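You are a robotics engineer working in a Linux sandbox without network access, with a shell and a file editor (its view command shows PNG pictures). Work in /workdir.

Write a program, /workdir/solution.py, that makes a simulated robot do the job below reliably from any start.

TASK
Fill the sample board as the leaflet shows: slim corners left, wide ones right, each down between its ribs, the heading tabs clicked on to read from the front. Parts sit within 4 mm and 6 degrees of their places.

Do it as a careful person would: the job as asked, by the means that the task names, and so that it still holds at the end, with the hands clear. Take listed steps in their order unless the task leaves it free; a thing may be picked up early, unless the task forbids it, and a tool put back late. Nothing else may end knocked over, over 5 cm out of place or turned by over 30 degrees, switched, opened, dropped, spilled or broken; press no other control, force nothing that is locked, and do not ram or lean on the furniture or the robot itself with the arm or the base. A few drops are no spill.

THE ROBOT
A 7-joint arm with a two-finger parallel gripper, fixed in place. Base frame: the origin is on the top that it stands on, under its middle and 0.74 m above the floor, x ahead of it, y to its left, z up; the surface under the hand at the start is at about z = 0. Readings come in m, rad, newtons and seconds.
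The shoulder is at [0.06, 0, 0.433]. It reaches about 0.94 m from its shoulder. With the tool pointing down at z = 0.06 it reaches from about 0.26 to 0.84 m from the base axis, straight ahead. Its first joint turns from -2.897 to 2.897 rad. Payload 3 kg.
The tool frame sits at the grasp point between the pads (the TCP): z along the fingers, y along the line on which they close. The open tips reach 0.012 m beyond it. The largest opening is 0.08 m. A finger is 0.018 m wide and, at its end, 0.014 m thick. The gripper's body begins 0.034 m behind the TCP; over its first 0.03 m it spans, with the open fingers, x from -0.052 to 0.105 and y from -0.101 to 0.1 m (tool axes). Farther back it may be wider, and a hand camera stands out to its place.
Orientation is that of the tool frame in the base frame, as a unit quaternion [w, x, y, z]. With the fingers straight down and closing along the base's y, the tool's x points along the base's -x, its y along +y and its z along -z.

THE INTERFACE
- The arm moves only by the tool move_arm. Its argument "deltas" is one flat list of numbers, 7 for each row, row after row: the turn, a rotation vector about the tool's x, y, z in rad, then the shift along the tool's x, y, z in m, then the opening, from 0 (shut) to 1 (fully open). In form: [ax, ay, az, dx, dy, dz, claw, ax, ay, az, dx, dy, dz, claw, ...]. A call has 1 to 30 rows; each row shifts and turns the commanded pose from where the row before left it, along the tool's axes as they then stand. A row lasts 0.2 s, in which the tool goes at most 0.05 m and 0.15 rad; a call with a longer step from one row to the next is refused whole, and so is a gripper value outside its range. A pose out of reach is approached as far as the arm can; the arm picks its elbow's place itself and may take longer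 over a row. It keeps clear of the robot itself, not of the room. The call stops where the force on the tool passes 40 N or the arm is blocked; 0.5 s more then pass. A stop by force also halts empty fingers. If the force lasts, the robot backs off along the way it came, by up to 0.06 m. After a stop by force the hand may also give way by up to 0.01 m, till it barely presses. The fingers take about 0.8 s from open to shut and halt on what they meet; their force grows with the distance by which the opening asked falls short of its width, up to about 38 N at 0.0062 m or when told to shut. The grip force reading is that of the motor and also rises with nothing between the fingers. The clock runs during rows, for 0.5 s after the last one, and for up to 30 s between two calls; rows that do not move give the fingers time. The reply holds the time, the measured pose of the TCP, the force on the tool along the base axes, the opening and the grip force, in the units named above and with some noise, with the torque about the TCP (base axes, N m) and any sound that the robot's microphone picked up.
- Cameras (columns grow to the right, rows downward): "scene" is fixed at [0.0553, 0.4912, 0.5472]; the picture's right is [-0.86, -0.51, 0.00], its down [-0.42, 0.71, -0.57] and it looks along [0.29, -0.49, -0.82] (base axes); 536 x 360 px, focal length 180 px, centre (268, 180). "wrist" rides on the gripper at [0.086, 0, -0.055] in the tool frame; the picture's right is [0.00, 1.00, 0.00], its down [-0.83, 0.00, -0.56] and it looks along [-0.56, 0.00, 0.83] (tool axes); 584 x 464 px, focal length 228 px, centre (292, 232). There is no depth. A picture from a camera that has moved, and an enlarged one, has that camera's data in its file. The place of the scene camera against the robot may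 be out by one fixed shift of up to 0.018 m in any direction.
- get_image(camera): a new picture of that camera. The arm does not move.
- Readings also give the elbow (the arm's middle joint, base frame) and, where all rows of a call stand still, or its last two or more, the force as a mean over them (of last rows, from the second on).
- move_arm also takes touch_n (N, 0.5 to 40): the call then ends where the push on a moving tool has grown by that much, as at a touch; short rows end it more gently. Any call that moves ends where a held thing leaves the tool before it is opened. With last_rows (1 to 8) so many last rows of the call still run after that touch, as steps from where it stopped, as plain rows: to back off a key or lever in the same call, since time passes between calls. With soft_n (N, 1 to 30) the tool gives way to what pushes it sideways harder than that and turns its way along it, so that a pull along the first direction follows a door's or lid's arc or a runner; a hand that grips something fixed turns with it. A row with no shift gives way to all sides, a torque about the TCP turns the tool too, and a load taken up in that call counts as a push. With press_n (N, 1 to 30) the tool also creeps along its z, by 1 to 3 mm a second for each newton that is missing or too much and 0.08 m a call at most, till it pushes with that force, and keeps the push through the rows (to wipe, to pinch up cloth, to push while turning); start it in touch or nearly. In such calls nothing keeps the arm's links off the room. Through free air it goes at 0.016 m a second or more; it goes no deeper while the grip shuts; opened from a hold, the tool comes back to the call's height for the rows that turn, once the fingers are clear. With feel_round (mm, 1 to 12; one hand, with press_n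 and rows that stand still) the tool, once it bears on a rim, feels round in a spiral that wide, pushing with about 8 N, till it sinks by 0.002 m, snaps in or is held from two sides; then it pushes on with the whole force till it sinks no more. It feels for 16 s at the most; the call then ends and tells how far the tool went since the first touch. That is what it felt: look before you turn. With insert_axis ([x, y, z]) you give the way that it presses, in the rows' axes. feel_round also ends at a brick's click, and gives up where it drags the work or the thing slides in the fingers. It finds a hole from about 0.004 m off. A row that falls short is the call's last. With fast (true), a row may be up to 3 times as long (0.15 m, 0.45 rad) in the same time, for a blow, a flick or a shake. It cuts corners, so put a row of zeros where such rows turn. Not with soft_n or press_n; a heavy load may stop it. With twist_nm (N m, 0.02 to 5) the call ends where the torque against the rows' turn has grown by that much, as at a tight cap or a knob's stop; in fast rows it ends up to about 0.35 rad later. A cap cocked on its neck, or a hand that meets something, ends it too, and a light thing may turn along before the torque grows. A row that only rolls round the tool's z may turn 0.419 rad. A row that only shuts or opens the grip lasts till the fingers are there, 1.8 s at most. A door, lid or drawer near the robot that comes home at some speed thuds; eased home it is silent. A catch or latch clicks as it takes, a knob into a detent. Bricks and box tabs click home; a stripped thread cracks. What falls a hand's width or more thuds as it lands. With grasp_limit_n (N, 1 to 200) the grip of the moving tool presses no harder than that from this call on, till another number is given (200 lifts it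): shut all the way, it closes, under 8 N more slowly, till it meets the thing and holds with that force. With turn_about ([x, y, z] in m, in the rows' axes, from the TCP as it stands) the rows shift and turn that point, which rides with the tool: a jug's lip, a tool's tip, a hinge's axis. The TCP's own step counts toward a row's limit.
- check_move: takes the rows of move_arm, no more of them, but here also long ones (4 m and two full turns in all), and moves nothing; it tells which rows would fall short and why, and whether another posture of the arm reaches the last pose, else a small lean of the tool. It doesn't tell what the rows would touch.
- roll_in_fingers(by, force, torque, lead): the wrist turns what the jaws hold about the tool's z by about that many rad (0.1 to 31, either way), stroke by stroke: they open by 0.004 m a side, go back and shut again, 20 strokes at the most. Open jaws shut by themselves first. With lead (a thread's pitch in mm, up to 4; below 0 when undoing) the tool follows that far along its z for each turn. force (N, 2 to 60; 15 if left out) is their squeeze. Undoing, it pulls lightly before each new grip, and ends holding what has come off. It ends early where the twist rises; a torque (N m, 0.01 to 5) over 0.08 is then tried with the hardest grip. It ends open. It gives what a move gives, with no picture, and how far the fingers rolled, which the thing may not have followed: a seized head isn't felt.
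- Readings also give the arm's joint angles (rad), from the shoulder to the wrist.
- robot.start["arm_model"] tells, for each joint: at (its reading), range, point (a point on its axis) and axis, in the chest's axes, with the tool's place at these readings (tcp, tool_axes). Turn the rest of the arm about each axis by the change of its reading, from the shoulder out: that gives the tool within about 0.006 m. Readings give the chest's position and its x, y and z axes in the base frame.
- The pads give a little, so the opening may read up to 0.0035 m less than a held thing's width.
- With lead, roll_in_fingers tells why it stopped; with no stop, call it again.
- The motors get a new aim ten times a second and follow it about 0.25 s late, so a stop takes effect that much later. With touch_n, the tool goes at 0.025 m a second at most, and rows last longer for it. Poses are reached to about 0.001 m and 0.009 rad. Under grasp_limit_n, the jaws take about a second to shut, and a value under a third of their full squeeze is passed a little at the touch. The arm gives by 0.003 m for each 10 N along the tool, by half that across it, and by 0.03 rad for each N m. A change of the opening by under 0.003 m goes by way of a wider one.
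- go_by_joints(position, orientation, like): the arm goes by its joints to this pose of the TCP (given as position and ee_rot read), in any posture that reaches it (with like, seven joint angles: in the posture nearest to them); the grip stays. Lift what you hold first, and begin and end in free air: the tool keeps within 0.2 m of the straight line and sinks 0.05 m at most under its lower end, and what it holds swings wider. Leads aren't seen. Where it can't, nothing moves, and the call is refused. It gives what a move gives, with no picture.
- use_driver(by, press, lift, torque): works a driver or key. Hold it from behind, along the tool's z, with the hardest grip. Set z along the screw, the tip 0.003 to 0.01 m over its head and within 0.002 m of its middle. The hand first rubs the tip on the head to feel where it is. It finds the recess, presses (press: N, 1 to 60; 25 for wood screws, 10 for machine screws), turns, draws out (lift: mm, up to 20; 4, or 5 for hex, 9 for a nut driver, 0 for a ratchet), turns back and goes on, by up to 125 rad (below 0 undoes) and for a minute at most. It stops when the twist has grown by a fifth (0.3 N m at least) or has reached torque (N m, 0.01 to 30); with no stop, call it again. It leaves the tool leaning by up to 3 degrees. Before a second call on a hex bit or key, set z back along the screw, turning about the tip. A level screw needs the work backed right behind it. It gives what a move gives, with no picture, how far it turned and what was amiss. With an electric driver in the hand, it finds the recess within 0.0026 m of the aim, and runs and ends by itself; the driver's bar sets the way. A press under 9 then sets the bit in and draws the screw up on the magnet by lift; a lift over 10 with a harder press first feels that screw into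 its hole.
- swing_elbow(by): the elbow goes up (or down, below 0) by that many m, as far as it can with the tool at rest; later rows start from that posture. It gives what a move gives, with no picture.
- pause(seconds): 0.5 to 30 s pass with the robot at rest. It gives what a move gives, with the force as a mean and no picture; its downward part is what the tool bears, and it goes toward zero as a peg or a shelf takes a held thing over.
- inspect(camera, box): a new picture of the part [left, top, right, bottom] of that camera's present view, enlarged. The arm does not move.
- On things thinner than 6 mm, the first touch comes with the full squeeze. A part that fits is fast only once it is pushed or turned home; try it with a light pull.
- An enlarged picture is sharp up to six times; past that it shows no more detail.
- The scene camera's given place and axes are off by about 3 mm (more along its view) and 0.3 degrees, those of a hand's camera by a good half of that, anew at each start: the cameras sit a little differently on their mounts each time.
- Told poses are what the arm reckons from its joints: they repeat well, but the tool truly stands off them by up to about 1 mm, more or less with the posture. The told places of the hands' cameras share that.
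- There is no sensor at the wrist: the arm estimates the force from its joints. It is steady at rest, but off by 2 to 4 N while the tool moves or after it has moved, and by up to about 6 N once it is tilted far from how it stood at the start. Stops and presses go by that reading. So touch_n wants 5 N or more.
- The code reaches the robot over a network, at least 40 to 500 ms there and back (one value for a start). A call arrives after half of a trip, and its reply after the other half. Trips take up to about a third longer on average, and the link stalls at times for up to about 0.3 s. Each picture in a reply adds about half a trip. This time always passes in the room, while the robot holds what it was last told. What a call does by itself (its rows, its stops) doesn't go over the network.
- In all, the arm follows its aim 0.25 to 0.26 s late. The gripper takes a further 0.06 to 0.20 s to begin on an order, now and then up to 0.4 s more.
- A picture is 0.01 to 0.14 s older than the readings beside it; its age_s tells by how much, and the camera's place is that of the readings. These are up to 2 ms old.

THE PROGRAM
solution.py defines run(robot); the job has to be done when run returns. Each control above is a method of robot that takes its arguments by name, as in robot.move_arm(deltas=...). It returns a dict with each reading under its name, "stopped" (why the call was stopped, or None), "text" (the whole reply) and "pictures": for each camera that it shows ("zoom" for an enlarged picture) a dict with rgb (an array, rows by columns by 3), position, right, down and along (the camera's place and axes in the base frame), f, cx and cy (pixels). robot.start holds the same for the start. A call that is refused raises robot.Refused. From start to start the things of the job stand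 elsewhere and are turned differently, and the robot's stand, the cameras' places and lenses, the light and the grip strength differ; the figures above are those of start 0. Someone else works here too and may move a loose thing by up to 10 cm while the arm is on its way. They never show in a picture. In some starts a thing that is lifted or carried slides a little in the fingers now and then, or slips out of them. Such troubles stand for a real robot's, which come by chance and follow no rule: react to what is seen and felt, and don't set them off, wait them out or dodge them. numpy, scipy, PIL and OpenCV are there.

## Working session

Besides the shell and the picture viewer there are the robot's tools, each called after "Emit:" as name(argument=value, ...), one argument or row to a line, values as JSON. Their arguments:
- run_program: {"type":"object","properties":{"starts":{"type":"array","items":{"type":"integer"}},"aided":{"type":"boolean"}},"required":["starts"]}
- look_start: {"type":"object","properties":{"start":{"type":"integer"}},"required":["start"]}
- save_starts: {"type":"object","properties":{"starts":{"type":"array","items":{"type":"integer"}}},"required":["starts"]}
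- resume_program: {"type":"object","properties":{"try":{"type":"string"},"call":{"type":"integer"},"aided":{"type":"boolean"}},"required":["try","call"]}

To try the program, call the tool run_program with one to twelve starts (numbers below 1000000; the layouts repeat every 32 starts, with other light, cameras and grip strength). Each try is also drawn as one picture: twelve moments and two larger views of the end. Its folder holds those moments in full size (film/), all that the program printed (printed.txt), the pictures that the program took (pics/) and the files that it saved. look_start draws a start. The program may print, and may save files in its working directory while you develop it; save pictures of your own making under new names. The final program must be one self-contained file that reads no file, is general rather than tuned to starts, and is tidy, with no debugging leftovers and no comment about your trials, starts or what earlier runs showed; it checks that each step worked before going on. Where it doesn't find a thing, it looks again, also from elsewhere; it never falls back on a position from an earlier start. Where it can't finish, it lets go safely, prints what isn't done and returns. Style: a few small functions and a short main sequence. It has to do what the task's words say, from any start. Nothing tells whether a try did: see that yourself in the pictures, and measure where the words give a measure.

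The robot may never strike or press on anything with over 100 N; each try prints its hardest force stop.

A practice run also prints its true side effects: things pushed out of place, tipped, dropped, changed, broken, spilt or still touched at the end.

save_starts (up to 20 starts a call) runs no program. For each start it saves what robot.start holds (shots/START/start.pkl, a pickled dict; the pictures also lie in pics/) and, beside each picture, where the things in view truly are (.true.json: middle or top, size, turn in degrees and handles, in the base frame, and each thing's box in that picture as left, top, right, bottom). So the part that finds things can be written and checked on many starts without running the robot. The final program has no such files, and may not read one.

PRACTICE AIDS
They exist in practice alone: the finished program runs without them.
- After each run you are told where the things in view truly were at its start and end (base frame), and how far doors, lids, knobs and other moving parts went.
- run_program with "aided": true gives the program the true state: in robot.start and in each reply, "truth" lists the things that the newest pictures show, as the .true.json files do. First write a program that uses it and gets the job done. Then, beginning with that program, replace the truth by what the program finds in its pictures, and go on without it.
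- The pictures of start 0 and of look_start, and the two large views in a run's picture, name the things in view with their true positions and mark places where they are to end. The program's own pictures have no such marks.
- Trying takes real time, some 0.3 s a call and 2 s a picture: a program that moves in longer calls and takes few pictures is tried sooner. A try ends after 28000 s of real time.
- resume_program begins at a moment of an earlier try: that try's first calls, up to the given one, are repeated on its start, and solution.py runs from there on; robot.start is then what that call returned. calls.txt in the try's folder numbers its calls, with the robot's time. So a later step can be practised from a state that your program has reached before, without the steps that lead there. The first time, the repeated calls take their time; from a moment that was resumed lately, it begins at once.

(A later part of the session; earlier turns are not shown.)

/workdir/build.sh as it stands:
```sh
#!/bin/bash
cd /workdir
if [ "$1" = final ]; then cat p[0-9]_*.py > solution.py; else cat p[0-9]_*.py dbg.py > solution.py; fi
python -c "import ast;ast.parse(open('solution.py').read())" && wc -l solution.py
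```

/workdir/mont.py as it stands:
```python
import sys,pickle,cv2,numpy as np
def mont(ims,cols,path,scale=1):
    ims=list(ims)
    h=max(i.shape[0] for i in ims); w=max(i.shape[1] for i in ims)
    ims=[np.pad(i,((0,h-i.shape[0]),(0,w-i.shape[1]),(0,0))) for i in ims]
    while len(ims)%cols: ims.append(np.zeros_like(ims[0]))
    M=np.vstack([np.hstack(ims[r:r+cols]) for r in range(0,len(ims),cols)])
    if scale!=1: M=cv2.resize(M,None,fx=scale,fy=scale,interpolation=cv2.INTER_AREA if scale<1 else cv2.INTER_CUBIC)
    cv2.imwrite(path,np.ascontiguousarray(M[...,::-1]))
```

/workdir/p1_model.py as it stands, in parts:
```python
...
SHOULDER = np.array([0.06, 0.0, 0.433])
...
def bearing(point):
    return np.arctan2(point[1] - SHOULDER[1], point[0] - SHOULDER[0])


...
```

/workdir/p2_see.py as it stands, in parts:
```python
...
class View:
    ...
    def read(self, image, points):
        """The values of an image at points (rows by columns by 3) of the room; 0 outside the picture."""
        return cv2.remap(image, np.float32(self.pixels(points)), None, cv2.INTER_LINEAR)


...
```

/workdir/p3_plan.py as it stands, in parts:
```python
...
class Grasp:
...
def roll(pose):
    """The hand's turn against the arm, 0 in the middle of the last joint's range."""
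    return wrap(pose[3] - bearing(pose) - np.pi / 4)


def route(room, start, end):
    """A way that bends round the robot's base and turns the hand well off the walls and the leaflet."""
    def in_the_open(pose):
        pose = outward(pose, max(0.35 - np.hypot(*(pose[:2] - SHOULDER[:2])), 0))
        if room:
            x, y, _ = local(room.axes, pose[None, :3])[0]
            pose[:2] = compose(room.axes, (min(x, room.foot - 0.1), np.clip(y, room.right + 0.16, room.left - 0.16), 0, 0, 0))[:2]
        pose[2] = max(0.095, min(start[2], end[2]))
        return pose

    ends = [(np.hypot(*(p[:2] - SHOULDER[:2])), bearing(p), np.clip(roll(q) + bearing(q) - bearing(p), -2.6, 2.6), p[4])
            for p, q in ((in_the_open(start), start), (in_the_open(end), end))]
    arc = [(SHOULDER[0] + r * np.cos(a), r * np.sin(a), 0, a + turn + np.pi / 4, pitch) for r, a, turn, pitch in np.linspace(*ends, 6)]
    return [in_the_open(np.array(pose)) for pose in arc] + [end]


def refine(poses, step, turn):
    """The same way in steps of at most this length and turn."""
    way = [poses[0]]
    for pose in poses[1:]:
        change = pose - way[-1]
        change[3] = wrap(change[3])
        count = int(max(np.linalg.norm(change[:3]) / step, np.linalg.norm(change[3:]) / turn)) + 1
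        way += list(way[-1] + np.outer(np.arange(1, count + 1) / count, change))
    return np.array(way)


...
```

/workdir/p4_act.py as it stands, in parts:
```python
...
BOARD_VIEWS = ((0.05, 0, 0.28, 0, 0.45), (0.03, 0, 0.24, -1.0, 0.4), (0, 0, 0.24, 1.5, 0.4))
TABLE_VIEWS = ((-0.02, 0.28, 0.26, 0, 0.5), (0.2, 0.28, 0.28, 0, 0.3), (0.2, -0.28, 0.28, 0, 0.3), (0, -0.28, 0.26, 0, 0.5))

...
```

```bash
cd /workdir && cat dbg.py && cat off.py && cat t2.py
```

```text
# ======== dev only
import pickle as _pk, time as _t, traceback as _tb
_LOG = open("log.txt", "w"); _REC = []; _ST = {"truth": None, "n": 0, "pic": 0}
def _log(*a): print(f"[{_ST['n']}]", *a, file=_LOG, flush=True)
def _mm(p): return None if p is None else "(%.1f %.1f %.1f %.1f° %.1f°)" % (p[0]*1e3, p[1]*1e3, p[2]*1e3, np.degrees(wrap(p[3])), np.degrees(p[4]))
def _true(piece):
    name = piece.colour + " heading tab" if piece.text else piece.name + " sample"
    for t in _ST["truth"] or []:
        if t["name"] == name:
            a = np.radians(t["yaw"] + 90); c = np.array(t["centre"]); tilt = np.radians(t["tilt"])
            if piece.text: return np.array([c[0], c[1], c[2] - .0065, wrap(a), tilt])
            return np.array([*(c[:2] + np.array([np.cos(a), np.sin(a)]) * (.0467 + .707 * piece.width) / 2), c[2] - .0085, wrap(a + .75 * np.pi), tilt])
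class _Proxy:
    def __init__(s, r): s.r = r; s.start = r.start; s.Refused = r.Refused
    def __getattr__(s, k):
        def f(**kw):
            _ST["n"] += 1
            out = getattr(s.r, k)(**kw)
            if k in ("get_image", "inspect"): _ST["truth"] = out.get("truth"); _ST["pic"] += 1; _ST["last"] = out["pictures"]
            elif k == "check_move":
                if "every row is in reach" not in out["text"]: _log("  check:", out["text"][:150].replace("\n", " "))
            else:
                extra = [l for l in out["text"].split("\n") if not l.startswith(("clock", "position", "ee_rot", "wrist_force", "ft_torque", "gripper_width", "grip_force", "joint angles", "elbow", "chest", "mean force"))]
                _log(" ", k, len(kw.get("deltas", [])) // 7, {a: b for a, b in kw.items() if a != "deltas"} or "", np.round(np.array(out["position"]) * 1e3, 1).tolist(), "w%.1f" % (out["gripper_width"] * 1e3), "F", np.round(out["wrist_force"]).tolist(), "q4 %.2f" % out["joint angles"][3], out["stopped"] or "", " ".join(extra)[:260])
            return out
        return f
def _wrap(owner, name, after):
    old = owner[name] if isinstance(owner, dict) else getattr(owner, name)
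    def new(*a, **k):
        out = old(*a, **k); after(out, *a, **k); return out
    if isinstance(owner, dict): owner[name] = new
    else: setattr(owner, name, new)
_G = globals()
def _a_fit(out, *a): _ST["score"] = out[1]; _ST["fit"] = out[0]
_wrap(_G, "fit", _a_fit)
def _a_refit(out, piece, view, place, start, *a):
    M = place(_ST["fit"][None])[0]; e = np.r_[M[:3, 3], np.arctan2(M[1, 0], M[0, 0]), np.arccos(min(M[2, 2], 1))]; T = _true(piece)
    _log("refit", piece.name, "pic", _ST["pic"], "score %.2f" % _ST["score"], "moved", _mm(_ST["fit"] - start), "err", None if T is None else _mm(e - T), "true-goal", None if T is None or np.linalg.norm(T[:2] - piece.goal[:2]) > .06 else _mm(T - piece.goal))
    _REC.append(dict(kind="refit", pic=_ST["pic"], piece=piece.name, start=start, fit=_ST["fit"], M=M, M0=place(start[None])[0], true=T, held=place is not frame, args=a))
_wrap(_G, "refit", _a_refit)
def _a_look(out, job): _REC.append(dict(kind="look", pic=_ST["pic"], picture=_ST["last"]["wrist"], hand=job.arm.hand, width=job.arm.width, truth=_ST["truth"]))
_wrap(Job, "look", _a_look)
_wrap(Job, "choose", lambda out, job, p: _log("CHOOSE", p.name, "at", _mm(p.pose), "grasp", _mm(out[0].pose), "w", out[0].width, "to", "goal" if out[1] is p.goal else _mm(out[1])))
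def _a_find(out, job, views):
    _ST["job"] = job
    _log("FOUND", "; ".join(f"{p.name}:{_mm(p.pose - p.goal if p.pose is not None and np.linalg.norm(p.pose[:2]-p.goal[:2])<.02 else p.pose)}" for p in job.pieces))
_wrap(Job, "find_pieces", _a_find)
_wrap(_G, "calibrate", lambda out, *a: _log("CAL", np.round(out[0] * 1e3, 1), _mm(out[1]), round(out[2], 3)))
_run = run
def run(robot):
    global print
    import builtins
    def print(*a, **k):
        builtins.print(*a, **k)
        if "file" not in k: _log("PRINT", *a)
    t0 = _t.process_time()
    try: _run(_Proxy(robot))
    except Exception: _log(_tb.format_exc()); print(_tb.format_exc()[-400:])
    _log("cpu", _t.process_time() - t0)
    job = _ST.get("job")
    if job: _pk.dump(dict(rec=_REC, grey=job.grey, mount=job.mount, board=job.room.board), open("rec.pkl", "wb"))
import pickle,glob,numpy as np,cv2,time
from mont import mont
for f in sorted(glob.glob('p[0-9]_*.py')): exec(compile(open(f).read(),f,'exec'))
def handM(c):
    q=c['q']; M=np.eye(4); M[:3,:3]=Rotation.from_quat([q[1],q[2],q[3],q[0]]).as_matrix(); M[:3,3]=c['p']; return M@FLIP
def load(s):
    P=pickle.load(open(f'runs/010_start{s}/views.pkl','rb'))['views']
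    grey=np.median(tints(P[0]['rgb'])[-10:],(0,1))
    return P,grey
def true_pose(t,piece):
    a=np.radians(t['yaw']+90); c=np.array(t['centre'])
    if piece.text: return np.array([c[0],c[1],c[2]-.0065,wrap(a),0])
    ap=c[:2]+np.array([np.cos(a),np.sin(a)])*(.0467+.707*piece.width)/2
    return np.array([*ap,c[2]-.0085,wrap(a+.75*np.pi),0])
def tname(p): return p.colour+' heading tab' if p.text else p.name+' sample'
def draw(im,view,piece,M,col=(0,255,0),k=1):
    P=carry(M,piece.outline[:,:3]); cv2.polylines(im,[np.int32(((view.pixels(P)+.5)*k-.5)*16)],True,col,1,cv2.LINE_AA,4)
SHOW=np.array([(220,190,130),(120,170,170),(0,0,0),(255,255,255),(255,230,0),(110,50,20),(255,0,0),(0,200,0),(0,0,255),(255,120,0)],np.uint8)
def labim(v): return (SHOW[v.label]*(.5+.5*v.clear[...,None])+np.array([60,0,60])*(1-v.clear[...,None])).astype(np.uint8)
def why(room,heights,poses,opening,load=np.zeros((0,3))):
    way=refine(poses,.02,.2)
    d=np.linalg.norm(wrist(way)[0]-SHOULDER,axis=-1)
    if d.min()<.21: return f'cramped {d.min():.3f} at {way[d.argmin()].round(3)}'
    if max(abs(roll(p)) for p in way)>2.8: return 'roll'
    middle, axis = wrist(way)
    joint = middle[:, None] + axis[:, None] * np.linspace(-0.06, 0.13, 5)[:, None] - (0, 0, 0.055)
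    if not is_free(room,heights,joint): return 'joint'
    for i,pose in list(enumerate(way))[::-1]:
        for n,pts in [(f'hand{k}',lattice(b,.02)) for k,b in enumerate(HAND)]+[(f'fing{k}',lattice(b,.006)) for k,b in enumerate(fingers(opening))]+[('load',load)]:
            P=carry(frame(pose),pts)
            if not is_free(room,heights,P):
                k=(P[:,2]-room.under(P,heights)).argmin(); return f'{n} {i}/{len(way)} '+(f'{P[k].round(3)} h={room.under(P,heights)[k]:.3f}' if P[k,2]<room.under(P,heights)[k] else 'plate')
    return 'ok'
def explain(job,p,target,n=30):
    room=job.room; H=height_map(room,job.pieces); O=height_map(room,[q for q in job.pieces if q is not p])
    for g in list_grasps(p)[:n]:
        h=compose(p.pose,g.pose); a=why(room,H,route(room,job.arm.pose,hover(h,p.pose))+[h],g.opening)
        h2=compose(target,g.pose); trip=[h,hover(h,p.pose)]+route(room,hover(h,p.pose),hover(h2,target))+[h2]
        print('     ',g.pose.round(3),a,'|',why(room,O,trip,g.opening,local(g.pose,rim_points(p))) if a=='ok' else '')
def offline(s):
    P,grey=load(s)
    V=[View(c,handM(c),.08,grey,np.zeros(6)) for i,c in enumerate(P) if i not in(4,5)]
    b=spot_board(V[0]);m,b,e=calibrate(V[:4],b)
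    for v in V: v.remount(m)
    class FakeArm:
        def reaches(s,p): assert len(p)<=30; return True
    job=Job.__new__(Job); job.mount=m; job.room=Room(V,b); job.pieces=list_pieces(b); job.find_pieces(V); job.arm=FakeArm(); job.arm.pose=np.array([.4,0,.1,0,.3])
    return job
np.set_printoptions(suppress=True,linewidth=200)
from off import *
import sys
for s in map(int,sys.argv[1:]):
    job=offline(s)
    print(s)
    for p in job.pieces:
        for k in range(2):
            t=time.time()
            if p.pose is None: print('not seen',p.name); break
            try: g,tg=job.choose(p)
            except Trouble as e: print(e,p.pose); p.pose=p.goal; break
            if tg is not p.goal or g.pose[4]>.4: print('  ',p.name,p.pose.round(3),g.pose.round(3),g.width,'goal' if tg is p.goal else tg.round(3),round(time.time()-t,1))
            job.arm.pose=hover(compose(tg,g.pose),tg); p.pose=tg
            if tg[2]>0: p.pose=p.goal; break
```

```bash
cd /workdir && ./build.sh
```

```text
844 solution.py
```

Emit:
run_program(
  starts=[5],
  aided=true,
)

```text
start 5: the program ran to its end; ended at 26 s after 15 calls; force stops 0; side effects: none; picture: runs/011_start5/film.png
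truly, at the start (base frame, m): sample board middle [0.367, -0.073, 0.011], turned -91.0 degrees; slim white corner sample middle [0.305, 0.172, 0.009], turned -106.0 degrees; slim brown corner sample middle [0.257, 0.336, 0.009], turned -95.0 degrees; slim red corner sample middle [0.427, 0.184, 0.009], turned -69.0 degrees; medium white corner sample middle [0.197, 0.188, 0.009], turned -123.0 degrees; medium gold corner sample middle [0.445, 0.325, 0.009], turned -90.0 degrees; wide white corner sample middle [0.369, 0.308, 0.009], turned -92.0 degrees; wide gold corner sample middle [0.509, -0.317, 0.009], turned -87.0 degrees; wide brown corner sample middle [0.529, 0.309, 0.009], turned -92.0 degrees; wide red corner sample middle [0.509, 0.184, 0.009], turned -89.0 degrees; blue heading tab middle [0.623, 0.213, 0.007], turned -82.0 degrees; orange heading tab middle [0.643, -0.346, 0.007], turned 59.0 degrees; sample board leaflet middle [0.644, -0.065, 0.133], turned -90.0 degrees
truly, at the end (base frame, m): sample board middle [0.367, -0.073, 0.011], turned -91.0 degrees; slim white corner sample middle [0.305, 0.172, 0.009], turned -106.0 degrees; slim gold corner sample middle [0.325, -0.466, 0.009], turned -61.0 degrees; slim brown corner sample middle [0.257, 0.336, 0.009], turned -95.0 degrees; slim red corner sample middle [0.427, 0.184, 0.009], turned -69.0 degrees; medium white corner sample middle [0.197, 0.188, 0.009], turned -123.0 degrees; medium gold corner sample middle [0.445, 0.325, 0.009], turned -90.0 degrees; medium brown corner sample middle [0.441, -0.316, 0.009], turned -89.0 degrees; medium red corner sample middle [0.371, -0.313, 0.009], turned -94.0 degrees; wide black corner sample middle [0.454, -0.462, 0.009], turned -95.0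 degrees; wide white corner sample middle [0.369, 0.308, 0.009], turned -92.0 degrees; wide gold corner sample middle [0.509, -0.317, 0.009], turned -87.0 degrees; wide brown corner sample middle [0.529, 0.309, 0.009], turned -92.0 degrees; wide red corner sample middle [0.509, 0.184, 0.009], turned -89.0 degrees; green heading tab middle [0.572, -0.445, 0.007], turned -93.0 degrees; blue heading tab middle [0.623, 0.213, 0.007], turned -82.0 degrees
Stopped: the arm did not arrive (stopped in row 9: the arm was blocked (hand on something outside); the commanded pose is now the measured one).
The board is filled.
```

```bash
cd /workdir && cat runs/011_start5/log.txt; ls runs/011_start5 runs/011_start5/pics
```

```text
[1]   move_arm 1  [427.6, 216.8, 329.1] w80.0 F [-0.0, -0.0, 0.0] q4 2.59  joints allow a turn about the tool's z of: [1.571, -4.887] head pan, tilt: [-0.508, 1.007]
[2]   move_arm 7  [380.1, 50.8, 339.4] w80.0 F [-1.0, 1.0, 1.0] q4 2.58  joints allow a turn about the tool's z of: [1.92, -4.712] head pan, tilt: [-0.508, 1.007]
[4]   move_arm 8  [415.5, -74.4, 280.6] w80.0 F [-2.0, 1.0, 0.0] q4 2.51  joints allow a turn about the tool's z of: [2.094, -3.491] head pan, tilt: [-0.508, 1.007]
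[6]   move_arm 13  [395.2, -73.1, 239.9] w80.0 F [-2.0, 1.0, 1.0] q4 2.69  joints allow a turn about the tool's z of: [1.571, -4.014] head pan, tilt: [-0.508, 1.007]
[8]   move_arm 22  [375.4, -75.6, 240.1] w80.0 F [-1.0, 0.0, 1.0] q4 2.91  joints allow a turn about the tool's z of: [2.967, -2.793] head pan, tilt: [-0.508, 1.007]
[9] CAL [ 0.2  1.7 -1.9  1.   2.6  0.9] (367.1 -72.8 0.0 -1.0° 0.0°) 0.079
[10]   move_arm 17  [352.5, 207.4, 258.2] w80.0 F [-1.0, -0.0, 0.0] q4 2.55  joints allow a turn about the tool's z of: [1.571, -3.84] head pan, tilt: [-0.508, 1.007]
[12]   move_arm 12  [572.2, 203.7, 279.7] w80.0 F [-3.0, 1.0, -1.0] q4 1.97  joints allow a turn about the tool's z of: [1.92, -4.014] head pan, tilt: [-0.508, 1.007]
[14]   move_arm 18  [623.3, -8.5, 279.9] w80.0 F [-3.0, 0.0, -1.0] q4 1.89 stopped in row 9: the arm was blocked (hand on something outside); the commanded pose is now the measured one joints allow a turn about the tool's z of: [2.269, -3.665] the wrist leant on something, up to 35 N head pan, tilt: [-0.508, 1.007] hardest press of base, trunk or arm so far: 34 N stops so far: 1 stopped in row 9: the arm was blocked (hand on something outsid
[14] PRINT Stopped: the arm did not arrive (stopped in row 9: the arm was blocked (hand on something outside); the commanded pose is now the measured one).
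[15]   move_arm 1  [623.4, -8.5, 279.8] w80.0 F [-2.0, 0.0, -0.0] q4 1.89  joints allow a turn about the tool's z of: [2.269, -3.665] head pan, tilt: [-0.508, 1.007] hardest press of base, trunk or arm so far: 34 N stops so far: 1
[15] PRINT The board is filled.
[15] cpu 1.54813511
runs/011_start5:
calls.txt
film
film.png
log.txt
pics
printed.txt
solution.py

runs/011_start5/pics:
000_scene.json
000_scene.png
000_wrist.json
000_wrist.png
003_wrist.json
003_wrist.png
006_wrist.json
006_wrist.png
008_wrist.json
008_wrist.png
011_wrist.json
011_wrist.png
013_wrist.json
013_wrist.png
016_wrist.json
016_wrist.png
```

View /workdir/runs/011_start5/film.png

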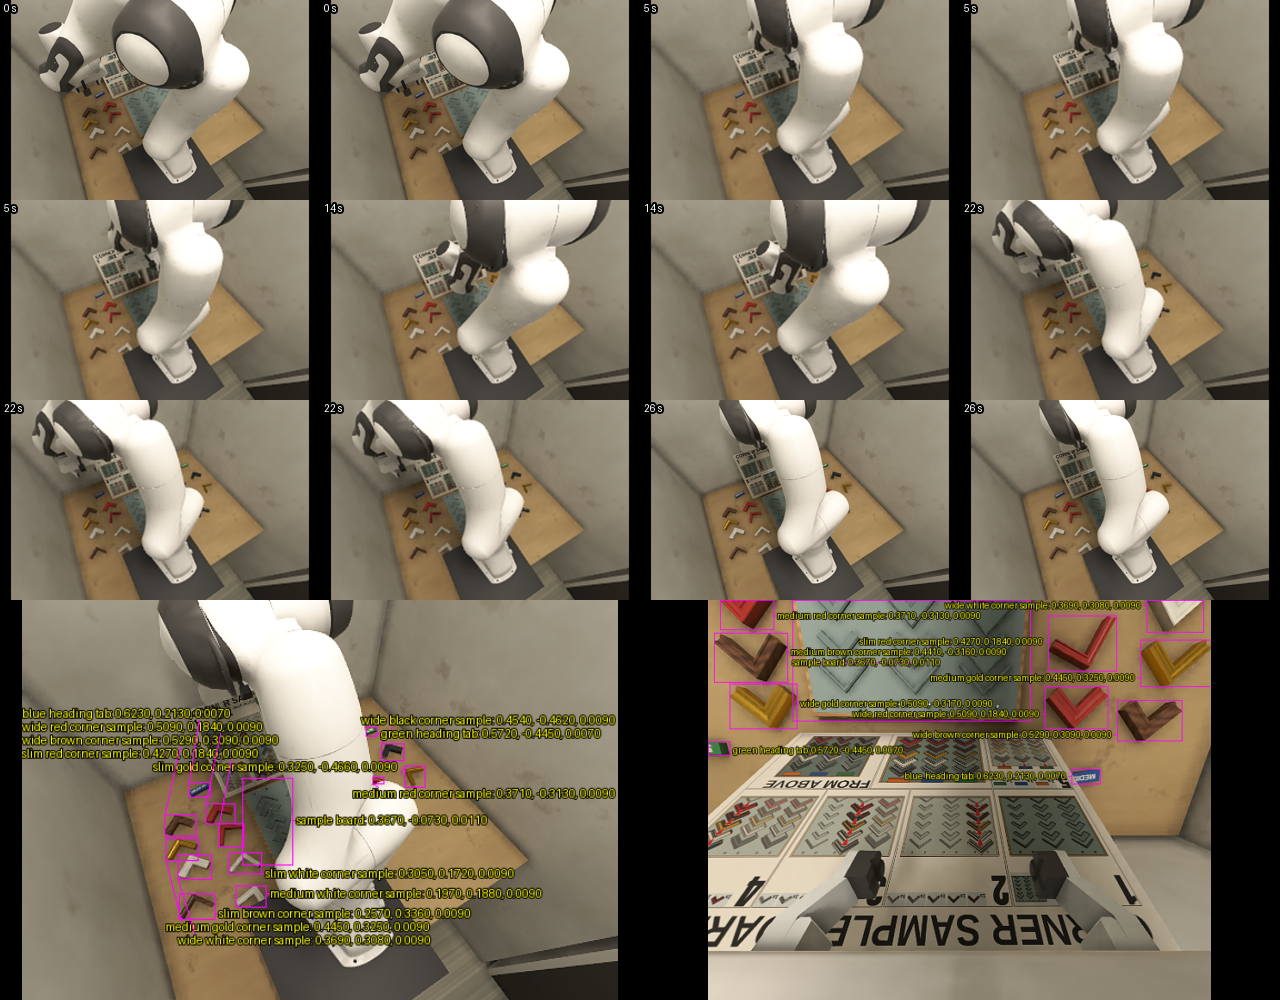

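```bash
cd /workdir && python - <<'E'
import re
s=open('p3_plan.py').read()
old=s[s.index("    ends = [(np.hypot(*(p[:2] - SHOULDER[:2])), bearing(p)"):s.index("def refine(")]
new='''    first, last = in_the_open(start), in_the_open(end)
    radii = np.linalg.norm(np.linspace(first, last, 6)[:, :2] - SHOULDER[:2], axis=1)
    ends = [(bearing(p), np.clip(roll(q) + bearing(q) - bearing(p), -2.6, 2.6), p[4]) for p, q in ((first, start), (last, end))]
    arc = [(SHOULDER[0] + r * np.cos(a), r * np.sin(a), 0, a + turn + np.pi / 4, pitch)
           for r, (a, turn, pitch) in zip(radii, np.linspace(*ends, 6))]
    return [in_the_open(np.array(pose)) for pose in arc] + [end]


'''
s=s.replace(old,new); open('p3_plan.py','w').write(s)
s=open('p4_act.py').read()
s=s.replace("(0.2, 0.28, 0.28, 0, 0.3), (0.2, -0.28, 0.28, 0, 0.3)","(0.17, 0.28, 0.28, 0, 0.25), (0.17, -0.28, 0.28, 0, 0.25)")
open('p4_act.py','w').write(s)
s=open('dbg.py').read()
s=s.replace('"elbow", "chest", "mean force"))]','"elbow", "chest", "mean force", "joints allow", "head pan", "hardest press", "stops so far", "stopped in"))]')
open('dbg.py','w').write(s)
E
./build.sh
```

```text
846 solution.py
```

Emit:
run_program(
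  starts=[5],
  aided=true,
)

```text
start 5: the program ran to its end; ended at 1105 s after 925 calls; force stops 0; side effects: none; picture: runs/012_start5/film.png
truly, at the start (base frame, m): sample board middle [0.367, -0.073, 0.011], turned -91.0 degrees; slim white corner sample middle [0.305, 0.172, 0.009], turned -106.0 degrees; slim brown corner sample middle [0.257, 0.336, 0.009], turned -95.0 degrees; slim red corner sample middle [0.427, 0.184, 0.009], turned -69.0 degrees; medium white corner sample middle [0.197, 0.188, 0.009], turned -123.0 degrees; medium gold corner sample middle [0.445, 0.325, 0.009], turned -90.0 degrees; wide white corner sample middle [0.369, 0.308, 0.009], turned -92.0 degrees; wide gold corner sample middle [0.509, -0.317, 0.009], turned -87.0 degrees; wide brown corner sample middle [0.529, 0.309, 0.009], turned -92.0 degrees; wide red corner sample middle [0.509, 0.184, 0.009], turned -89.0 degrees; blue heading tab middle [0.623, 0.213, 0.007], turned -82.0 degrees; orange heading tab middle [0.643, -0.346, 0.007], turned 59.0 degrees; sample board leaflet middle [0.644, -0.065, 0.133], turned -90.0 degrees
truly, at the end (base frame, m): sample board middle [0.366, -0.072, 0.011], turned -91.0 degrees; slim black corner sample middle [0.454, 0.034, 0.023], turned -90.0 degrees; slim white corner sample middle [0.403, 0.035, 0.023], turned -91.0 degrees; slim gold corner sample middle [0.352, 0.036, 0.023], turned -91.0 degrees; slim brown corner sample middle [0.301, 0.037, 0.023], turned -91.0 degrees; slim red corner sample middle [0.251, 0.037, 0.023], turned -91.0 degrees; medium black corner sample middle [0.183, -0.323, 0.009], turned -89.0 degrees; medium white corner sample middle [0.197, 0.188, 0.009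], turned -123.0 degrees; medium gold corner sample middle [0.424, -0.041, 0.027], turned -69.0 degrees; medium brown corner sample middle [0.297, -0.071, 0.023], turned -91.0 degrees; medium red corner sample middle [0.246, -0.07, 0.023], turned -91.0 degrees; wide black corner sample middle [0.446, -0.177, 0.027], turned -91.0 degrees; wide white corner sample middle [0.395, -0.181, 0.023], turned -91.0 degrees; wide gold corner sample middle [0.345, -0.18, 0.023], turned -91.0 degrees; wide brown corner sample middle [0.295, -0.179, 0.023], turned -91.0 degrees; wide red corner sample middle [0.243, -0.179, 0.023], turned -91.0 degrees
Trying again: the arm did not arrive (stopped in row 8: the held thing left the tool; the commanded pose is now the measured one).
Trying again: there is no way to take the medium white corner to its place.
Trying again: there is no way to take the medium white corner to its place.
Trying again: there is no way to take the medium white corner to its place.
Trying again: there is no way to take the medium white corner to its place.
Trying again: there is no way to take the medium black corner to its place.
Trying again: there is no way to take the medium black corner to its place.
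Trying again: there is no way to take the medium black corner to its place.
Trying again: there is no way to take the medium black corner to its place.
Trying again: the arm did not arrive (stopped in row 3: the held thing left the tool; the commanded pose is now the measured one).
Trying again: the arm did not arrive (stopped in row 12: the held thing left the tool; the commanded pose is now the measured one).
Trying again: there is no way to take the wide black corner to its place.
Trying again: there is no way to take the wide black corner to its place.
Trying again: there is no way to take the wide tab to its place.
Trying again: there is no way to take the wide tab to its place.
Not done: medium gold corner, medium white corner, medium black corner, wide black corner, wide tab
```

```bash
cd /workdir && grep -v "move_arm\|check:" runs/012_start5/log.txt | grep -v FOUND | cut -c1-230 | head -120
```

```text
[9] CAL [ 0.3  2.  -1.8  1.8  2.2 -0. ] (367.0 -72.8 0.0 -0.9° 0.0°) 0.082
[24] CHOOSE slim red corner at (453.4 193.1 0.0 156.1° 0.0°) grasp (33.0 4.2 20.1 -90.0° 17.2°) w 0.066 to goal
[26] refit slim red corner pic 9 score 0.96 moved (1.0 0.5 0.0 0.0° 0.0°) err (1.6 -0.3 -0.5 0.1° 0.0°) true-goal None
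[31] refit slim red corner pic 10 score 0.99 moved (1.5 -1.3 -1.5 0.3° -2.6°) err (3.5 0.3 -2.0 0.4° 1.3°) true-goal (-1.8 -1.1 29.5 -0.1° 1.0°)
[36] refit slim red corner pic 11 score 0.96 moved (2.0 -0.5 -0.5 0.0° 0.0°) err (1.8 -0.4 -1.0 0.1° 0.0°) true-goal (0.2 -0.1 0.5 -0.1° 0.0°)
[38] CHOOSE slim brown corner at (286.8 332.7 0.0 130.6° 0.0°) grasp (6.0 33.0 18.0 -180.0° 0.0°) w 0.066 to goal
[40] refit slim brown corner pic 12 score 0.79 moved (-1.0 -1.5 0.0 -1.1° 0.0°) err (1.3 -2.4 -0.5 -0.5° 0.0°) true-goal None
[45] refit slim brown corner pic 13 score 0.77 moved (5.0 1.0 -6.2 -6.3° -15.5°) err (9.8 -6.1 -3.0 -5.8° 15.4°) true-goal (-1.5 0.2 27.5 -1.1° 0.0°)
[50] refit slim brown corner pic 14 score 0.83 moved (-5.5 4.0 2.8 7.7° 0.0°) err (2.1 0.4 -2.7 1.8° 0.0°) true-goal (-7.6 3.6 5.5 5.9° 0.0°)
[52] CHOOSE slim brown corner at (324.6 39.8 16.8 141.8° 0.0°) grasp (33.0 6.0 18.0 -90.0° 0.0°) w 0.066 to goal
[54] refit slim brown corner pic 15 score 0.81 moved (1.5 -1.5 0.0 -3.4° 0.0°) err (3.6 -1.1 -2.7 -1.7° 0.0°) true-goal (-7.6 3.6 5.5 5.9° 0.0°)
[59] refit slim brown corner pic 16 score 0.95 moved (0.0 -2.5 0.5 2.3° -4.0°) err (4.7 1.3 -2.3 1.2° 3.8°) true-goal (-3.5 -1.8 30.5 0.9° 0.0°)
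[64] refit slim brown corner pic 17 score 0.75 moved (-3.3 -1.3 4.3 -2.6° 0.0°) err (1.3 -1.0 -1.2 -0.5° -2.0°) true-goal (-4.6 -0.3 5.5 -2.1° 2.0°)
[66] CHOOSE slim brown corner at (326.9 34.6 18.3 131.5° 0.0°) grasp (33.0 6.0 18.0 -90.0° 0.0°) w 0.066 to goal
[68] refit slim brown corner pic 18 score 0.72 moved (0.8 0.8 -0.3 -0.3° 0.0°) err (2.1 -0.2 -1.5 -0.8° -2.0°) true-goal (-4.6 -0.3 5.5 -2.1° 2.0°)
[73] refit slim brown corner pic 19 score 0.86 moved (4.5 -1.5 -1.7 1.4° -5.7°) err (7.0 1.2 -3.4 1.0° 2.9°) true-goal (-1.5 -1.3 29.5 -0.1° 3.0°)
[78] refit slim brown corner pic 20 score 0.75 moved (-4.0 -1.0 3.3 -2.6° 0.0°) err (2.5 -0.2 -2.2 -1.5° 0.0°) true-goal (-6.5 -0.8 5.5 -1.1° 0.0°)
[80] CHOOSE slim brown corner at (326.1 34.8 17.2 131.5° 0.0°) grasp (33.0 6.0 18.0 -90.0° 0.0°) w 0.066 to goal
[82] refit slim brown corner pic 21 score 0.71 moved (-0.2 -0.3 0.3 0.9° 0.0°) err (2.3 -0.5 -2.0 -0.7° 0.0°) true-goal (-6.5 -0.8 5.5 -1.1° 0.0°)
[87] refit slim brown corner pic 22 score 0.89 moved (1.0 -1.5 -0.3 1.4° -3.2°) err (4.0 1.0 -1.3 0.6° 3.2°) true-goal (-1.5 -1.8 29.5 0.9° 0.0°)
[92] refit slim brown corner pic 23 score 0.70 moved (1.3 0.8 -1.5 0.9° 0.0°) err (1.8 1.1 -2.0 0.9° 0.0°) true-goal (-0.5 -0.3 0.5 -0.1° 0.0°)
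[94] CHOOSE slim gold corner at (349.9 -453.9 0.0 163.6° 0.0°) grasp (33.0 6.0 18.0 -90.0° 0.0°) w 0.066 to goal
[96] refit slim gold corner pic 24 score 0.97 moved (0.7 1.0 0.0 0.6° 0.0°) err (1.5 -0.3 -0.5 0.2° 0.0°) true-goal None
[101] refit slim gold corner pic 25 score 0.99 moved (2.5 0.0 -2.2 1.1° -4.0°) err (3.9 1.5 -1.1 1.2° 4.2°) true-goal (1.8 -0.5 26.5 -0.1° 0.0°)
[106] refit slim gold corner pic 26 score 0.96 moved (-2.2 -1.0 4.8 -1.1° 0.0°) err (2.0 -0.1 -0.7 -0.1° 0.0°) true-goal (-4.2 -0.9 5.5 -1.1° 0.0°)
[108] CHOOSE slim gold corner at (378.6 34.0 18.8 132.9° 0.0°) grasp (33.0 6.0 18.0 -90.0° 0.0°) w 0.066 to goal
[110] refit slim gold corner pic 27 score 0.95 moved (0.2 0.0 -0.5 0.0° 0.0°) err (2.2 -0.1 -1.2 -0.1° 0.0°) true-goal (-4.2 -0.9 5.5 -1.1° 0.0°)
[115] refit slim gold corner pic 28 score 1.00 moved (3.5 -1.0 -1.0 -0.6° -3.7°) err (5.1 0.2 -2.0 -0.5° 3.7°) true-goal (-1.2 -1.5 29.5 -0.1° 0.0°)
[120] refit slim gold corner pic 29 score 0.97 moved (-2.7 0.0 4.5 -0.3° 0.0°) err (1.5 -0.5 -1.0 -0.2° 0.0°) true-goal (-4.2 0.5 5.5 -0.1° 0.0°)
[122] CHOOSE slim gold corner at (378.1 35.0 18.5 133.8° 0.0°) grasp (33.0 6.0 18.0 -90.0° 0.0°) w 0.066 to goal
[124] refit slim gold corner pic 30 score 0.97 moved (-0.5 0.0 0.3 0.6° 0.0°) err (1.0 -0.5 -0.7 0.3° 0.0°) true-goal (-4.2 0.5 5.5 -0.1° 0.0°)
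[129] refit slim gold corner pic 31 score 0.99 moved (3.2 -0.5 -2.0 0.0° -4.0°) err (5.4 0.9 -1.4 0.0° 3.2°) true-goal (-1.2 -0.5 27.5 -0.1° 1.0°)
[134] refit slim gold corner pic 32 score 0.98 moved (-4.2 -2.0 6.0 1.1° 0.0°) err (-0.0 -2.0 1.5 -1.8° -5.0°) true-goal (-4.2 -0.0 4.5 2.9° 5.0°)
[136] CHOOSE slim gold corner at (376.6 33.0 20.0 135.2° 0.0°) grasp (33.0 6.0 18.0 -90.0° 0.0°) w 0.066 to goal
[138] refit slim gold corner pic 33 score 0.92 moved (0.0 -1.0 0.3 -0.6° 0.0°) err (-0.0 -3.0 1.8 -2.4° -5.0°) true-goal (-4.2 -0.0 4.5 2.9° 5.0°)
[143] refit slim gold corner pic 34 score 0.99 moved (0.0 -2.0 -7.8 0.0° -22.1°) err (3.5 -0.2 7.6 -2.5° 0.1°) true-goal (0.8 2.0 16.5 2.9° 22.0°)
[148] refit slim gold corner pic 35 score 0.92 moved (1.2 -0.5 0.8 -0.9° 0.0°) err (2.5 -1.0 0.3 -0.8° 0.0°) true-goal (-1.2 0.5 0.5 -0.1° 0.0°)
[150] CHOOSE slim white corner at (333.0 164.2 0.0 118.6° 0.0°) grasp (33.0 6.0 18.0 -90.0° 0.0°) w 0.066 to goal
[152] refit slim white corner pic 36 score 0.92 moved (0.8 0.0 0.0 0.3° 0.0°) err (2.2 -0.2 -0.5 -0.1° 0.0°) true-goal None
[157] refit slim white corner pic 37 score 0.75 moved (3.8 -1.0 -4.0 5.2° -8.6°) err (7.9 3.6 -2.7 5.0° 8.0°) true-goal (-0.9 -0.6 29.5 -0.1° 1.0°)
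[162] refit slim white corner pic 38 score 0.96 moved (-5.0 -2.0 4.8 -6.0° 0.0°) err (2.1 -0.5 -0.7 0.0° 0.0°) true-goal (-7.1 -1.5 5.5 -6.1° 0.0°)
[164] CHOOSE slim white corner at (426.5 32.1 18.8 128.0° 0.0°) grasp (33.0 6.0 18.0 -90.0° 0.0°) w 0.066 to goal
[166] refit slim white corner pic 39 score 0.97 moved (0.2 0.0 -0.3 0.0° 0.0°) err (2.4 -0.5 -1.0 0.0° 0.0°) true-goal (-7.1 -1.5 5.5 -6.1° 0.0°)
[171] refit slim white corner pic 40 score 0.72 moved (4.7 -2.3 -5.5 5.2° -9.7°) err (10.0 3.1 -4.9 5.3° 9.6°) true-goal (-1.9 -0.6 27.5 -0.1° 0.0°)
[176] refit slim white corner pic 41 score 0.97 moved (-5.5 -2.0 4.5 -5.4° 0.0°) err (2.6 0.0 -1.0 -0.4° 0.0°) true-goal (-8.1 -2.0 5.5 -5.1° 0.0°)
[178] CHOOSE slim white corner at (426.0 32.1 18.5 128.6° 0.0°) grasp (33.0 6.0 18.0 -90.0° 0.0°) w 0.066 to goal
[180] refit slim white corner pic 42 score 0.95 moved (-0.3 0.3 0.0 0.0° 0.0°) err (2.3 0.3 -1.0 -0.4° 0.0°) true-goal (-8.1 -2.0 5.5 -5.1° 0.0°)
[185] refit slim white corner pic 43 score 0.75 moved (2.0 -1.3 -0.5 -0.3° 0.6°) err (2.6 -0.7 -2.1 -0.6° -0.5°) true-goal (-0.9 -0.6 29.5 -0.1° 1.0°)
[190] refit slim white corner pic 44 score 0.97 moved (-1.8 0.3 4.5 0.3° 0.0°) err (2.2 -0.6 -1.0 -0.7° 0.0°) true-goal (-3.9 0.9 5.5 0.9° 0.0°)
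[192] CHOOSE slim white corner at (429.7 34.4 18.5 134.3° 0.0°) grasp (33.0 6.0 18.0 -90.0° 0.0°) w 0.066 to goal
[194] refit slim white corner pic 45 score 0.97 moved (0.0 0.3 0.3 0.0° 0.0°) err (2.2 -0.4 -0.7 -0.7° 0.0°) true-goal (-3.9 0.9 5.5 0.9° 0.0°)
[199] refit slim white corner pic 46 score 0.79 moved (1.5 -1.0 -4.2 -0.9° 3.7°) err (1.9 -1.0 -5.1 -0.7° 3.6°) true-goal (-1.9 -1.6 28.5 -0.1° 0.0°)
[204] refit slim white corner pic 47 score 0.82 moved (2.2 -0.5 0.0 -0.3° 0.0°) err (2.2 -0.9 -0.5 -0.2° 0.0°) true-goal (0.1 0.4 0.5 -0.1° 0.0°)
[206] CHOOSE slim black corner at (321.6 -324.2 0.0 139.8° 0.0°) grasp (33.0 6.0 18.0 -90.0° 0.0°) w 0.066 to goal
[208] refit slim black corner pic 48 score 0.72 moved (0.0 1.5 0.0 0.9° 0.0°) err (1.1 0.9 -0.5 0.7° 0.0°) true-goal None
[213] refit slim black corner pic 49 score 0.88 moved (2.2 -1.3 -1.5 -1.1° -0.9°) err (3.6 -0.4 -1.6 -1.0° 1.0°) true-goal (-0.6 0.2 28.5 -0.1° 0.0°)
[218] refit slim black corner pic 50 score 0.81 moved (2.2 0.5 -0.3 0.0° 0.0°) err (1.8 -0.2 -0.7 -0.9° 0.0°) true-goal (0.4 0.7 0.5 0.9° 0.0°)
[226] CHOOSE medium red corner at (400.6 -315.2 0.0 131.5° 0.0°) grasp (33.0 6.7 20.1 -90.0° 17.2°) w 0.066 to goal
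[228] refit medium red corner pic 51 score 0.92 moved (0.5 -0.2 0.0 0.0° 0.0°) err (0.8 -0.4 -0.5 0.5° 0.0°) true-goal None
[233] refit medium red corner pic 52 score 1.00 moved (1.0 -1.3 -0.8 0.0° -1.1°) err (2.2 -0.1 -0.9 -0.2° 0.4°) true-goal (-1.3 -1.2 28.5 -0.1° 1.0°)
[238] refit medium red corner pic 53 score 0.97 moved (0.7 -0.3 -0.3 -0.3° 0.0°) err (2.0 -0.1 -0.8 -0.2° 0.0°) true-goal (-1.3 -0.2 0.5 -0.1° 0.0°)
[240] CHOOSE medium brown corner at (470.3 -315.1 0.0 136.7° 0.0°) grasp (33.0 8.5 18.0 -90.0° 0.0°) w 0.066 to goal
[242] refit medium brown corner pic 54 score 0.87 moved (1.2 0.5 0.0 -0.3° 0.0°) err (1.2 0.9 -0.5 0.4° 0.0°) true-goal None
[247] refit medium brown corner pic 55 score 0.91 moved (2.2 -1.5 -2.5 -0.6° -1.1°) err (4.4 -0.1 -2.4 -0.4° 0.9°) true-goal (-1.0 -1.4 28.5 -0.1° 0.0°)
[252] refit medium brown corner pic 56 score 0.92 moved (-2.5 -0.5 4.3 0.6° 0.0°) err (2.5 -1.2 -0.2 -1.4° -2.0°) true-goal (-5.0 0.7 4.5 1.9° 2.0°)
[254] CHOOSE medium brown corner at (325.8 -72.7 18.3 134.6° 0.0°) grasp (33.0 8.5 18.0 -90.0° 0.0°) w 0.066 to goal
[256] refit medium brown corner pic 57 score 0.87 moved (-1.0 0.8 1.3 0.9° 0.0°) err (1.5 -0.4 1.0 -0.5° -2.0°) true-goal (-5.0 0.7 4.5 1.9° 2.0°)
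[261] refit medium brown corner pic 58 score 0.94 moved (2.0 -0.8 -2.0 -0.3° -2.3°) err (3.6 0.4 -0.8 -0.4° 0.4°) true-goal (-1.0 -1.4 27.5 -0.1° 2.0°)
[266] refit medium brown corner pic 59 score 0.80 moved (1.3 1.0 -1.2 1.1° 0.0°) err (2.2 0.4 -1.7 1.2° 0.0°) true-goal (-1.0 0.6 0.5 -0.1° 0.0°)
[268] CHOOSE medium gold corner at (475.9 324.4 0.0 133.8° 0.0°) grasp (33.0 8.5 18.0 -90.0° 0.0°) w 0.066 to goal
[270] refit medium gold corner pic 60 score 0.97 moved (1.0 -0.3 0.0 0.6° 0.0°) err (2.6 -0.9 -0.5 -0.6° 0.0°) true-goal None
[275] refit medium gold corner pic 61 score 0.95 moved (4.7 -1.0 -4.2 2.9° -9.2°) err (8.4 3.7 -2.4 2.9° 9.1°) true-goal (-1.7 -1.5 28.5 -0.1° 0.0°)
[280] refit medium gold corner pic 62 score 0.91 moved (-5.0 -2.0 4.5 -2.9° 0.0°) err (1.7 0.0 -1.0 0.2° 0.0°) true-goal (-6.7 -2.0 5.5 -3.1° 0.0°)
[282] CHOOSE medium gold corner at (374.0 -75.0 18.5 131.2° 0.0°) grasp (33.0 8.5 18.0 -90.0° 0.0°) w 0.066 to goal
[284] refit medium gold corner pic 63 score 0.93 moved (0.2 0.0 -0.5 0.0° 0.0°) err (2.0 0.0 -1.5 0.2° 0.0°) true-goal (-6.7 -2.0 5.5 -3.1° 0.0°)
[289] refit medium gold corner pic 64 score 0.96 moved (3.0 -1.5 -0.8 0.3° -5.2°) err (6.3 0.9 -1.9 0.4° 4.1°) true-goal (-1.7 -1.5 29.5 -0.1° 1.0°)
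[294] refit medium gold corner pic 65 score 0.92 moved (-2.5 -0.5 4.3 -0.9° 0.0°) err (2.2 -1.0 -1.2 -0.8° 0.0°) true-goal (-4.7 0.5 5.5 -0.1° 0.0°)
[296] CHOOSE medium gold corner at (376.5 -73.5 18.3 133.2° 0.0°) grasp (33.0 8.5 18.0 -90.0° 0.0°) w 0.066 to goal
[298] refit medium gold corner pic 66 score 0.92 moved (-0.2 0.5 0.3 0.6° 0.0°) err (1.9 -0.5 -1.0 -0.2° 0.0°) true-goal (-4.7 0.5 5.5 -0.1° 0.0°)
[303] refit medium gold corner pic 67 score 0.94 moved (3.5 -1.3 -1.7 0.3° -4.9°) err (6.2 1.6 -2.2 1.1° 4.7°) true-goal (-1.7 -2.0 30.5 -1.1° 0.0°)
[308] refit medium gold corner pic 68 score 0.92 moved (-2.3 0.0 4.0 -0.6° 0.0°) err (2.4 0.0 -1.5 0.5° 0.0°) true-goal (-4.7 -0.0 5.5 -1.1° 0.0°)
[310] CHOOSE medium gold corner at (376.8 -73.0 18.0 133.5° 0.0°) grasp (33.0 8.5 18.0 -90.0° 0.0°) w 0.066 to goal
[312] refit medium gold corner pic 69 score 0.91 moved (-0.3 0.0 0.3 -0.3° 0.0°) err (2.2 0.0 -1.2 0.2° 0.0°) true-goal (-4.7 -0.0 5.5 -1.1° 0.0°)
[317] refit medium gold corner pic 70 score 0.93 moved (4.0 -0.3 -1.2 1.7° -6.9°) err (7.1 2.9 -1.7 1.9° 7.1°) true-goal (-0.7 -0.5 29.5 -0.1° 0.0°)
[322] refit medium gold corner pic 71 score 0.91 moved (-3.2 -1.5 4.3 -2.0° 0.0°) err (1.4 0.0 -1.2 0.0° 0.0°) true-goal (-4.7 -1.5 5.5 -2.1° 0.0°)
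[324] CHOOSE medium gold corner at (375.8 -74.5 18.3 132.0° 0.0°) grasp (33.0 8.5 18.0 -90.0° 0.0°) w 0.066 to goal
[326] refit medium gold corner pic 72 score 0.93 moved (0.0 -0.3 0.0 0.0° 0.0°) err (1.4 -0.2 -1.2 0.0° 0.0°) true-goal (-4.7 -1.5 5.5 -2.1° 0.0°)
[331] refit medium gold corner pic 73 score 0.95 moved (4.2 0.0 -1.7 3.2° -8.0°) err (8.0 3.7 -2.0 2.8° 6.8°) true-goal (-0.7 -0.5 29.5 -0.1° 1.0°)
[336] refit medium gold corner pic 74 score 0.92 moved (-3.5 -2.5 4.3 -3.2° 0.0°) err (2.2 -0.5 -1.2 -0.1° 0.0°) true-goal (-5.7 -2.0 5.5 -3.1° 0.0°)
[338] CHOOSE medium gold corner at (375.5 -75.5 18.3 130.9° 0.0°) grasp (33.0 8.5 18.0 -90.0° 0.0°) w 0.066 to goal
[340] refit medium gold corner pic 75 score 0.94 moved (-0.2 0.0 0.0 0.0° 0.0°) err (2.0 -0.5 -1.2 -0.1° 0.0°) true-goal (-5.7 -2.0 5.5 -3.1° 0.0°)
[345] refit medium gold corner pic 76 score 0.93 moved (5.0 -0.8 -1.8 1.7° -7.4°) err (8.4 1.6 -1.5 1.4° 7.4°) true-goal (-1.7 -0.5 29.5 -0.1° 0.0°)
[350] refit medium gold corner pic 77 score 0.94 moved (-4.3 -1.3 3.8 -2.3° 0.0°) err (2.4 -0.7 -1.7 -0.2° 0.0°) true-goal (-6.7 -0.5 5.5 -2.1° 0.0°)
[352] CHOOSE medium gold corner at (374.8 -74.3 17.8 131.8° 0.0°) grasp (33.0 8.5 18.0 -90.0° 0.0°) w 0.066 to goal
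[354] refit medium gold corner pic 78 score 0.92 moved (-1.0 0.5 1.0 0.6° 0.0°) err (1.4 -0.2 -0.7 0.3° 0.0°) true-goal (-6.7 -0.5 5.5 -2.1° 0.0°)
[358] PRINT Trying again: the arm did not arrive (stopped in row 8: the held thing left the tool; the commanded pose is now the measured one).
[375] PRINT Trying again: there is no way to take the medium white corner to its place.
[392] PRINT Trying again: there is no way to take the medium white corner to its place.
[409] PRINT Trying again: there is no way to take the medium white corner to its place.
[426] PRINT Trying again: there is no way to take the medium white corner to its place.
[460] PRINT Trying again: there is no way to take the medium black corner to its place.
[499] PRINT Trying again: there is no way to take the medium black corner to its place.
[535] PRINT Trying again: there is no way to take the medium black corner to its place.
[571] PRINT Trying again: there is no way to take the medium black corner to its place.
[584] CHOOSE wide red corner at (541.9 184.0 0.0 136.4° 0.0°) grasp (11.0 33.0 18.0 -180.0° 0.0°) w 0.066 to goal
[586] refit wide red corner pic 124 score 0.96 moved (-0.5 -0.8 0.0 0.3° 0.0°) err (1.2 -1.3 -0.5 0.7° 0.0°) true-goal None
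[591] refit wide red corner pic 125 score 0.94 moved (-0.8 0.0 -2.0 -1.1° -0.9°) err (0.5 -3.0 -1.5 -0.9° 0.4°) true-goal (0.3 1.8 30.5 -0.1° 1.0°)
[596] refit wide red corner pic 126 score 0.95 moved (0.2 -1.0 0.5 0.6° 0.0°) err (1.0 -0.8 0.0 0.6° 0.0°) true-goal (-0.7 -0.2 0.5 -0.1° 0.0°)
[598] CHOOSE wide brown corner at (561.0 306.7 0.0 133.2° 0.0°) grasp (33.0 11.0 18.0 -90.0° 0.0°) w 0.066 to goal
[600] refit wide brown corner pic 127 score 0.91 moved (1.2 0.8 0.0 -0.6° 0.0°) err (2.1 -0.4 -0.5 -0.4° 0.0°) true-goal None
[605] refit wide brown corner pic 128 score 0.93 moved (2.3 -0.8 -2.2 -1.7° 1.1°) err (2.8 -1.1 -1.9 -1.8° 1.2°) true-goal (-0.4 -2.4 28.5 -0.1° 0.0°)
[610] refit wide brown corner pic 129 score 0.90 moved (1.7 -0.3 0.5 -1.4° 0.0°) err (1.2 0.7 0.0 -0.4° 0.0°) true-goal (0.6 -0.9 0.5 -1.1° 0.0°)
[612] CHOOSE wide gold corner at (541.8 -315.3 0.0 138.7° 0.0°) grasp (33.0 11.0 18.0 -90.0° 0.0°) w 0.066 to goal
[614] refit wide gold corner pic 130 score 0.98 moved (-0.5 -0.5 0.0 -0.6° 0.0°) err (1.2 -0.4 -0.5 0.1° 0.0°) true-goal None
[617] PRINT Trying again: the arm did not arrive (stopped in row 3: the held thing left the tool; the commanded pose is now the measured one).
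[630] CHOOSE wide gold corner at (543.6 -312.3 0.0 141.2° 0.0°) grasp (33.0 11.0 18.0 -90.0° 0.0°) w 0.066 to goal
[632] refit wide gold corner pic 136 score 0.97 moved (-0.2 -1.2 0.0 -1.4° 0.0°) err (1.3 -0.3 -0.5 -0.2° 0.0°) true-goal None
[637] refit wide gold corner pic 137 score 0.93 moved (3.5 -1.3 -3.2 2.3° -6.6°) err (7.4 2.7 -2.2 1.7° 6.5°) true-goal (-1.1 -2.0 28.5 0.9° 0.0°)
[642] refit wide gold corner pic 138 score 0.95 moved (-4.5 -1.3 4.0 -2.3° 0.0°) err (2.6 -0.6 -1.5 -0.2° 0.0°) true-goal (-7.1 -0.6 5.5 -2.1° 0.0°)
[644] CHOOSE wide gold corner at (372.7 -182.2 18.0 131.8° 0.0°) grasp (33.0 11.0 18.0 -90.0° 0.0°) w 0.066 to goal
```

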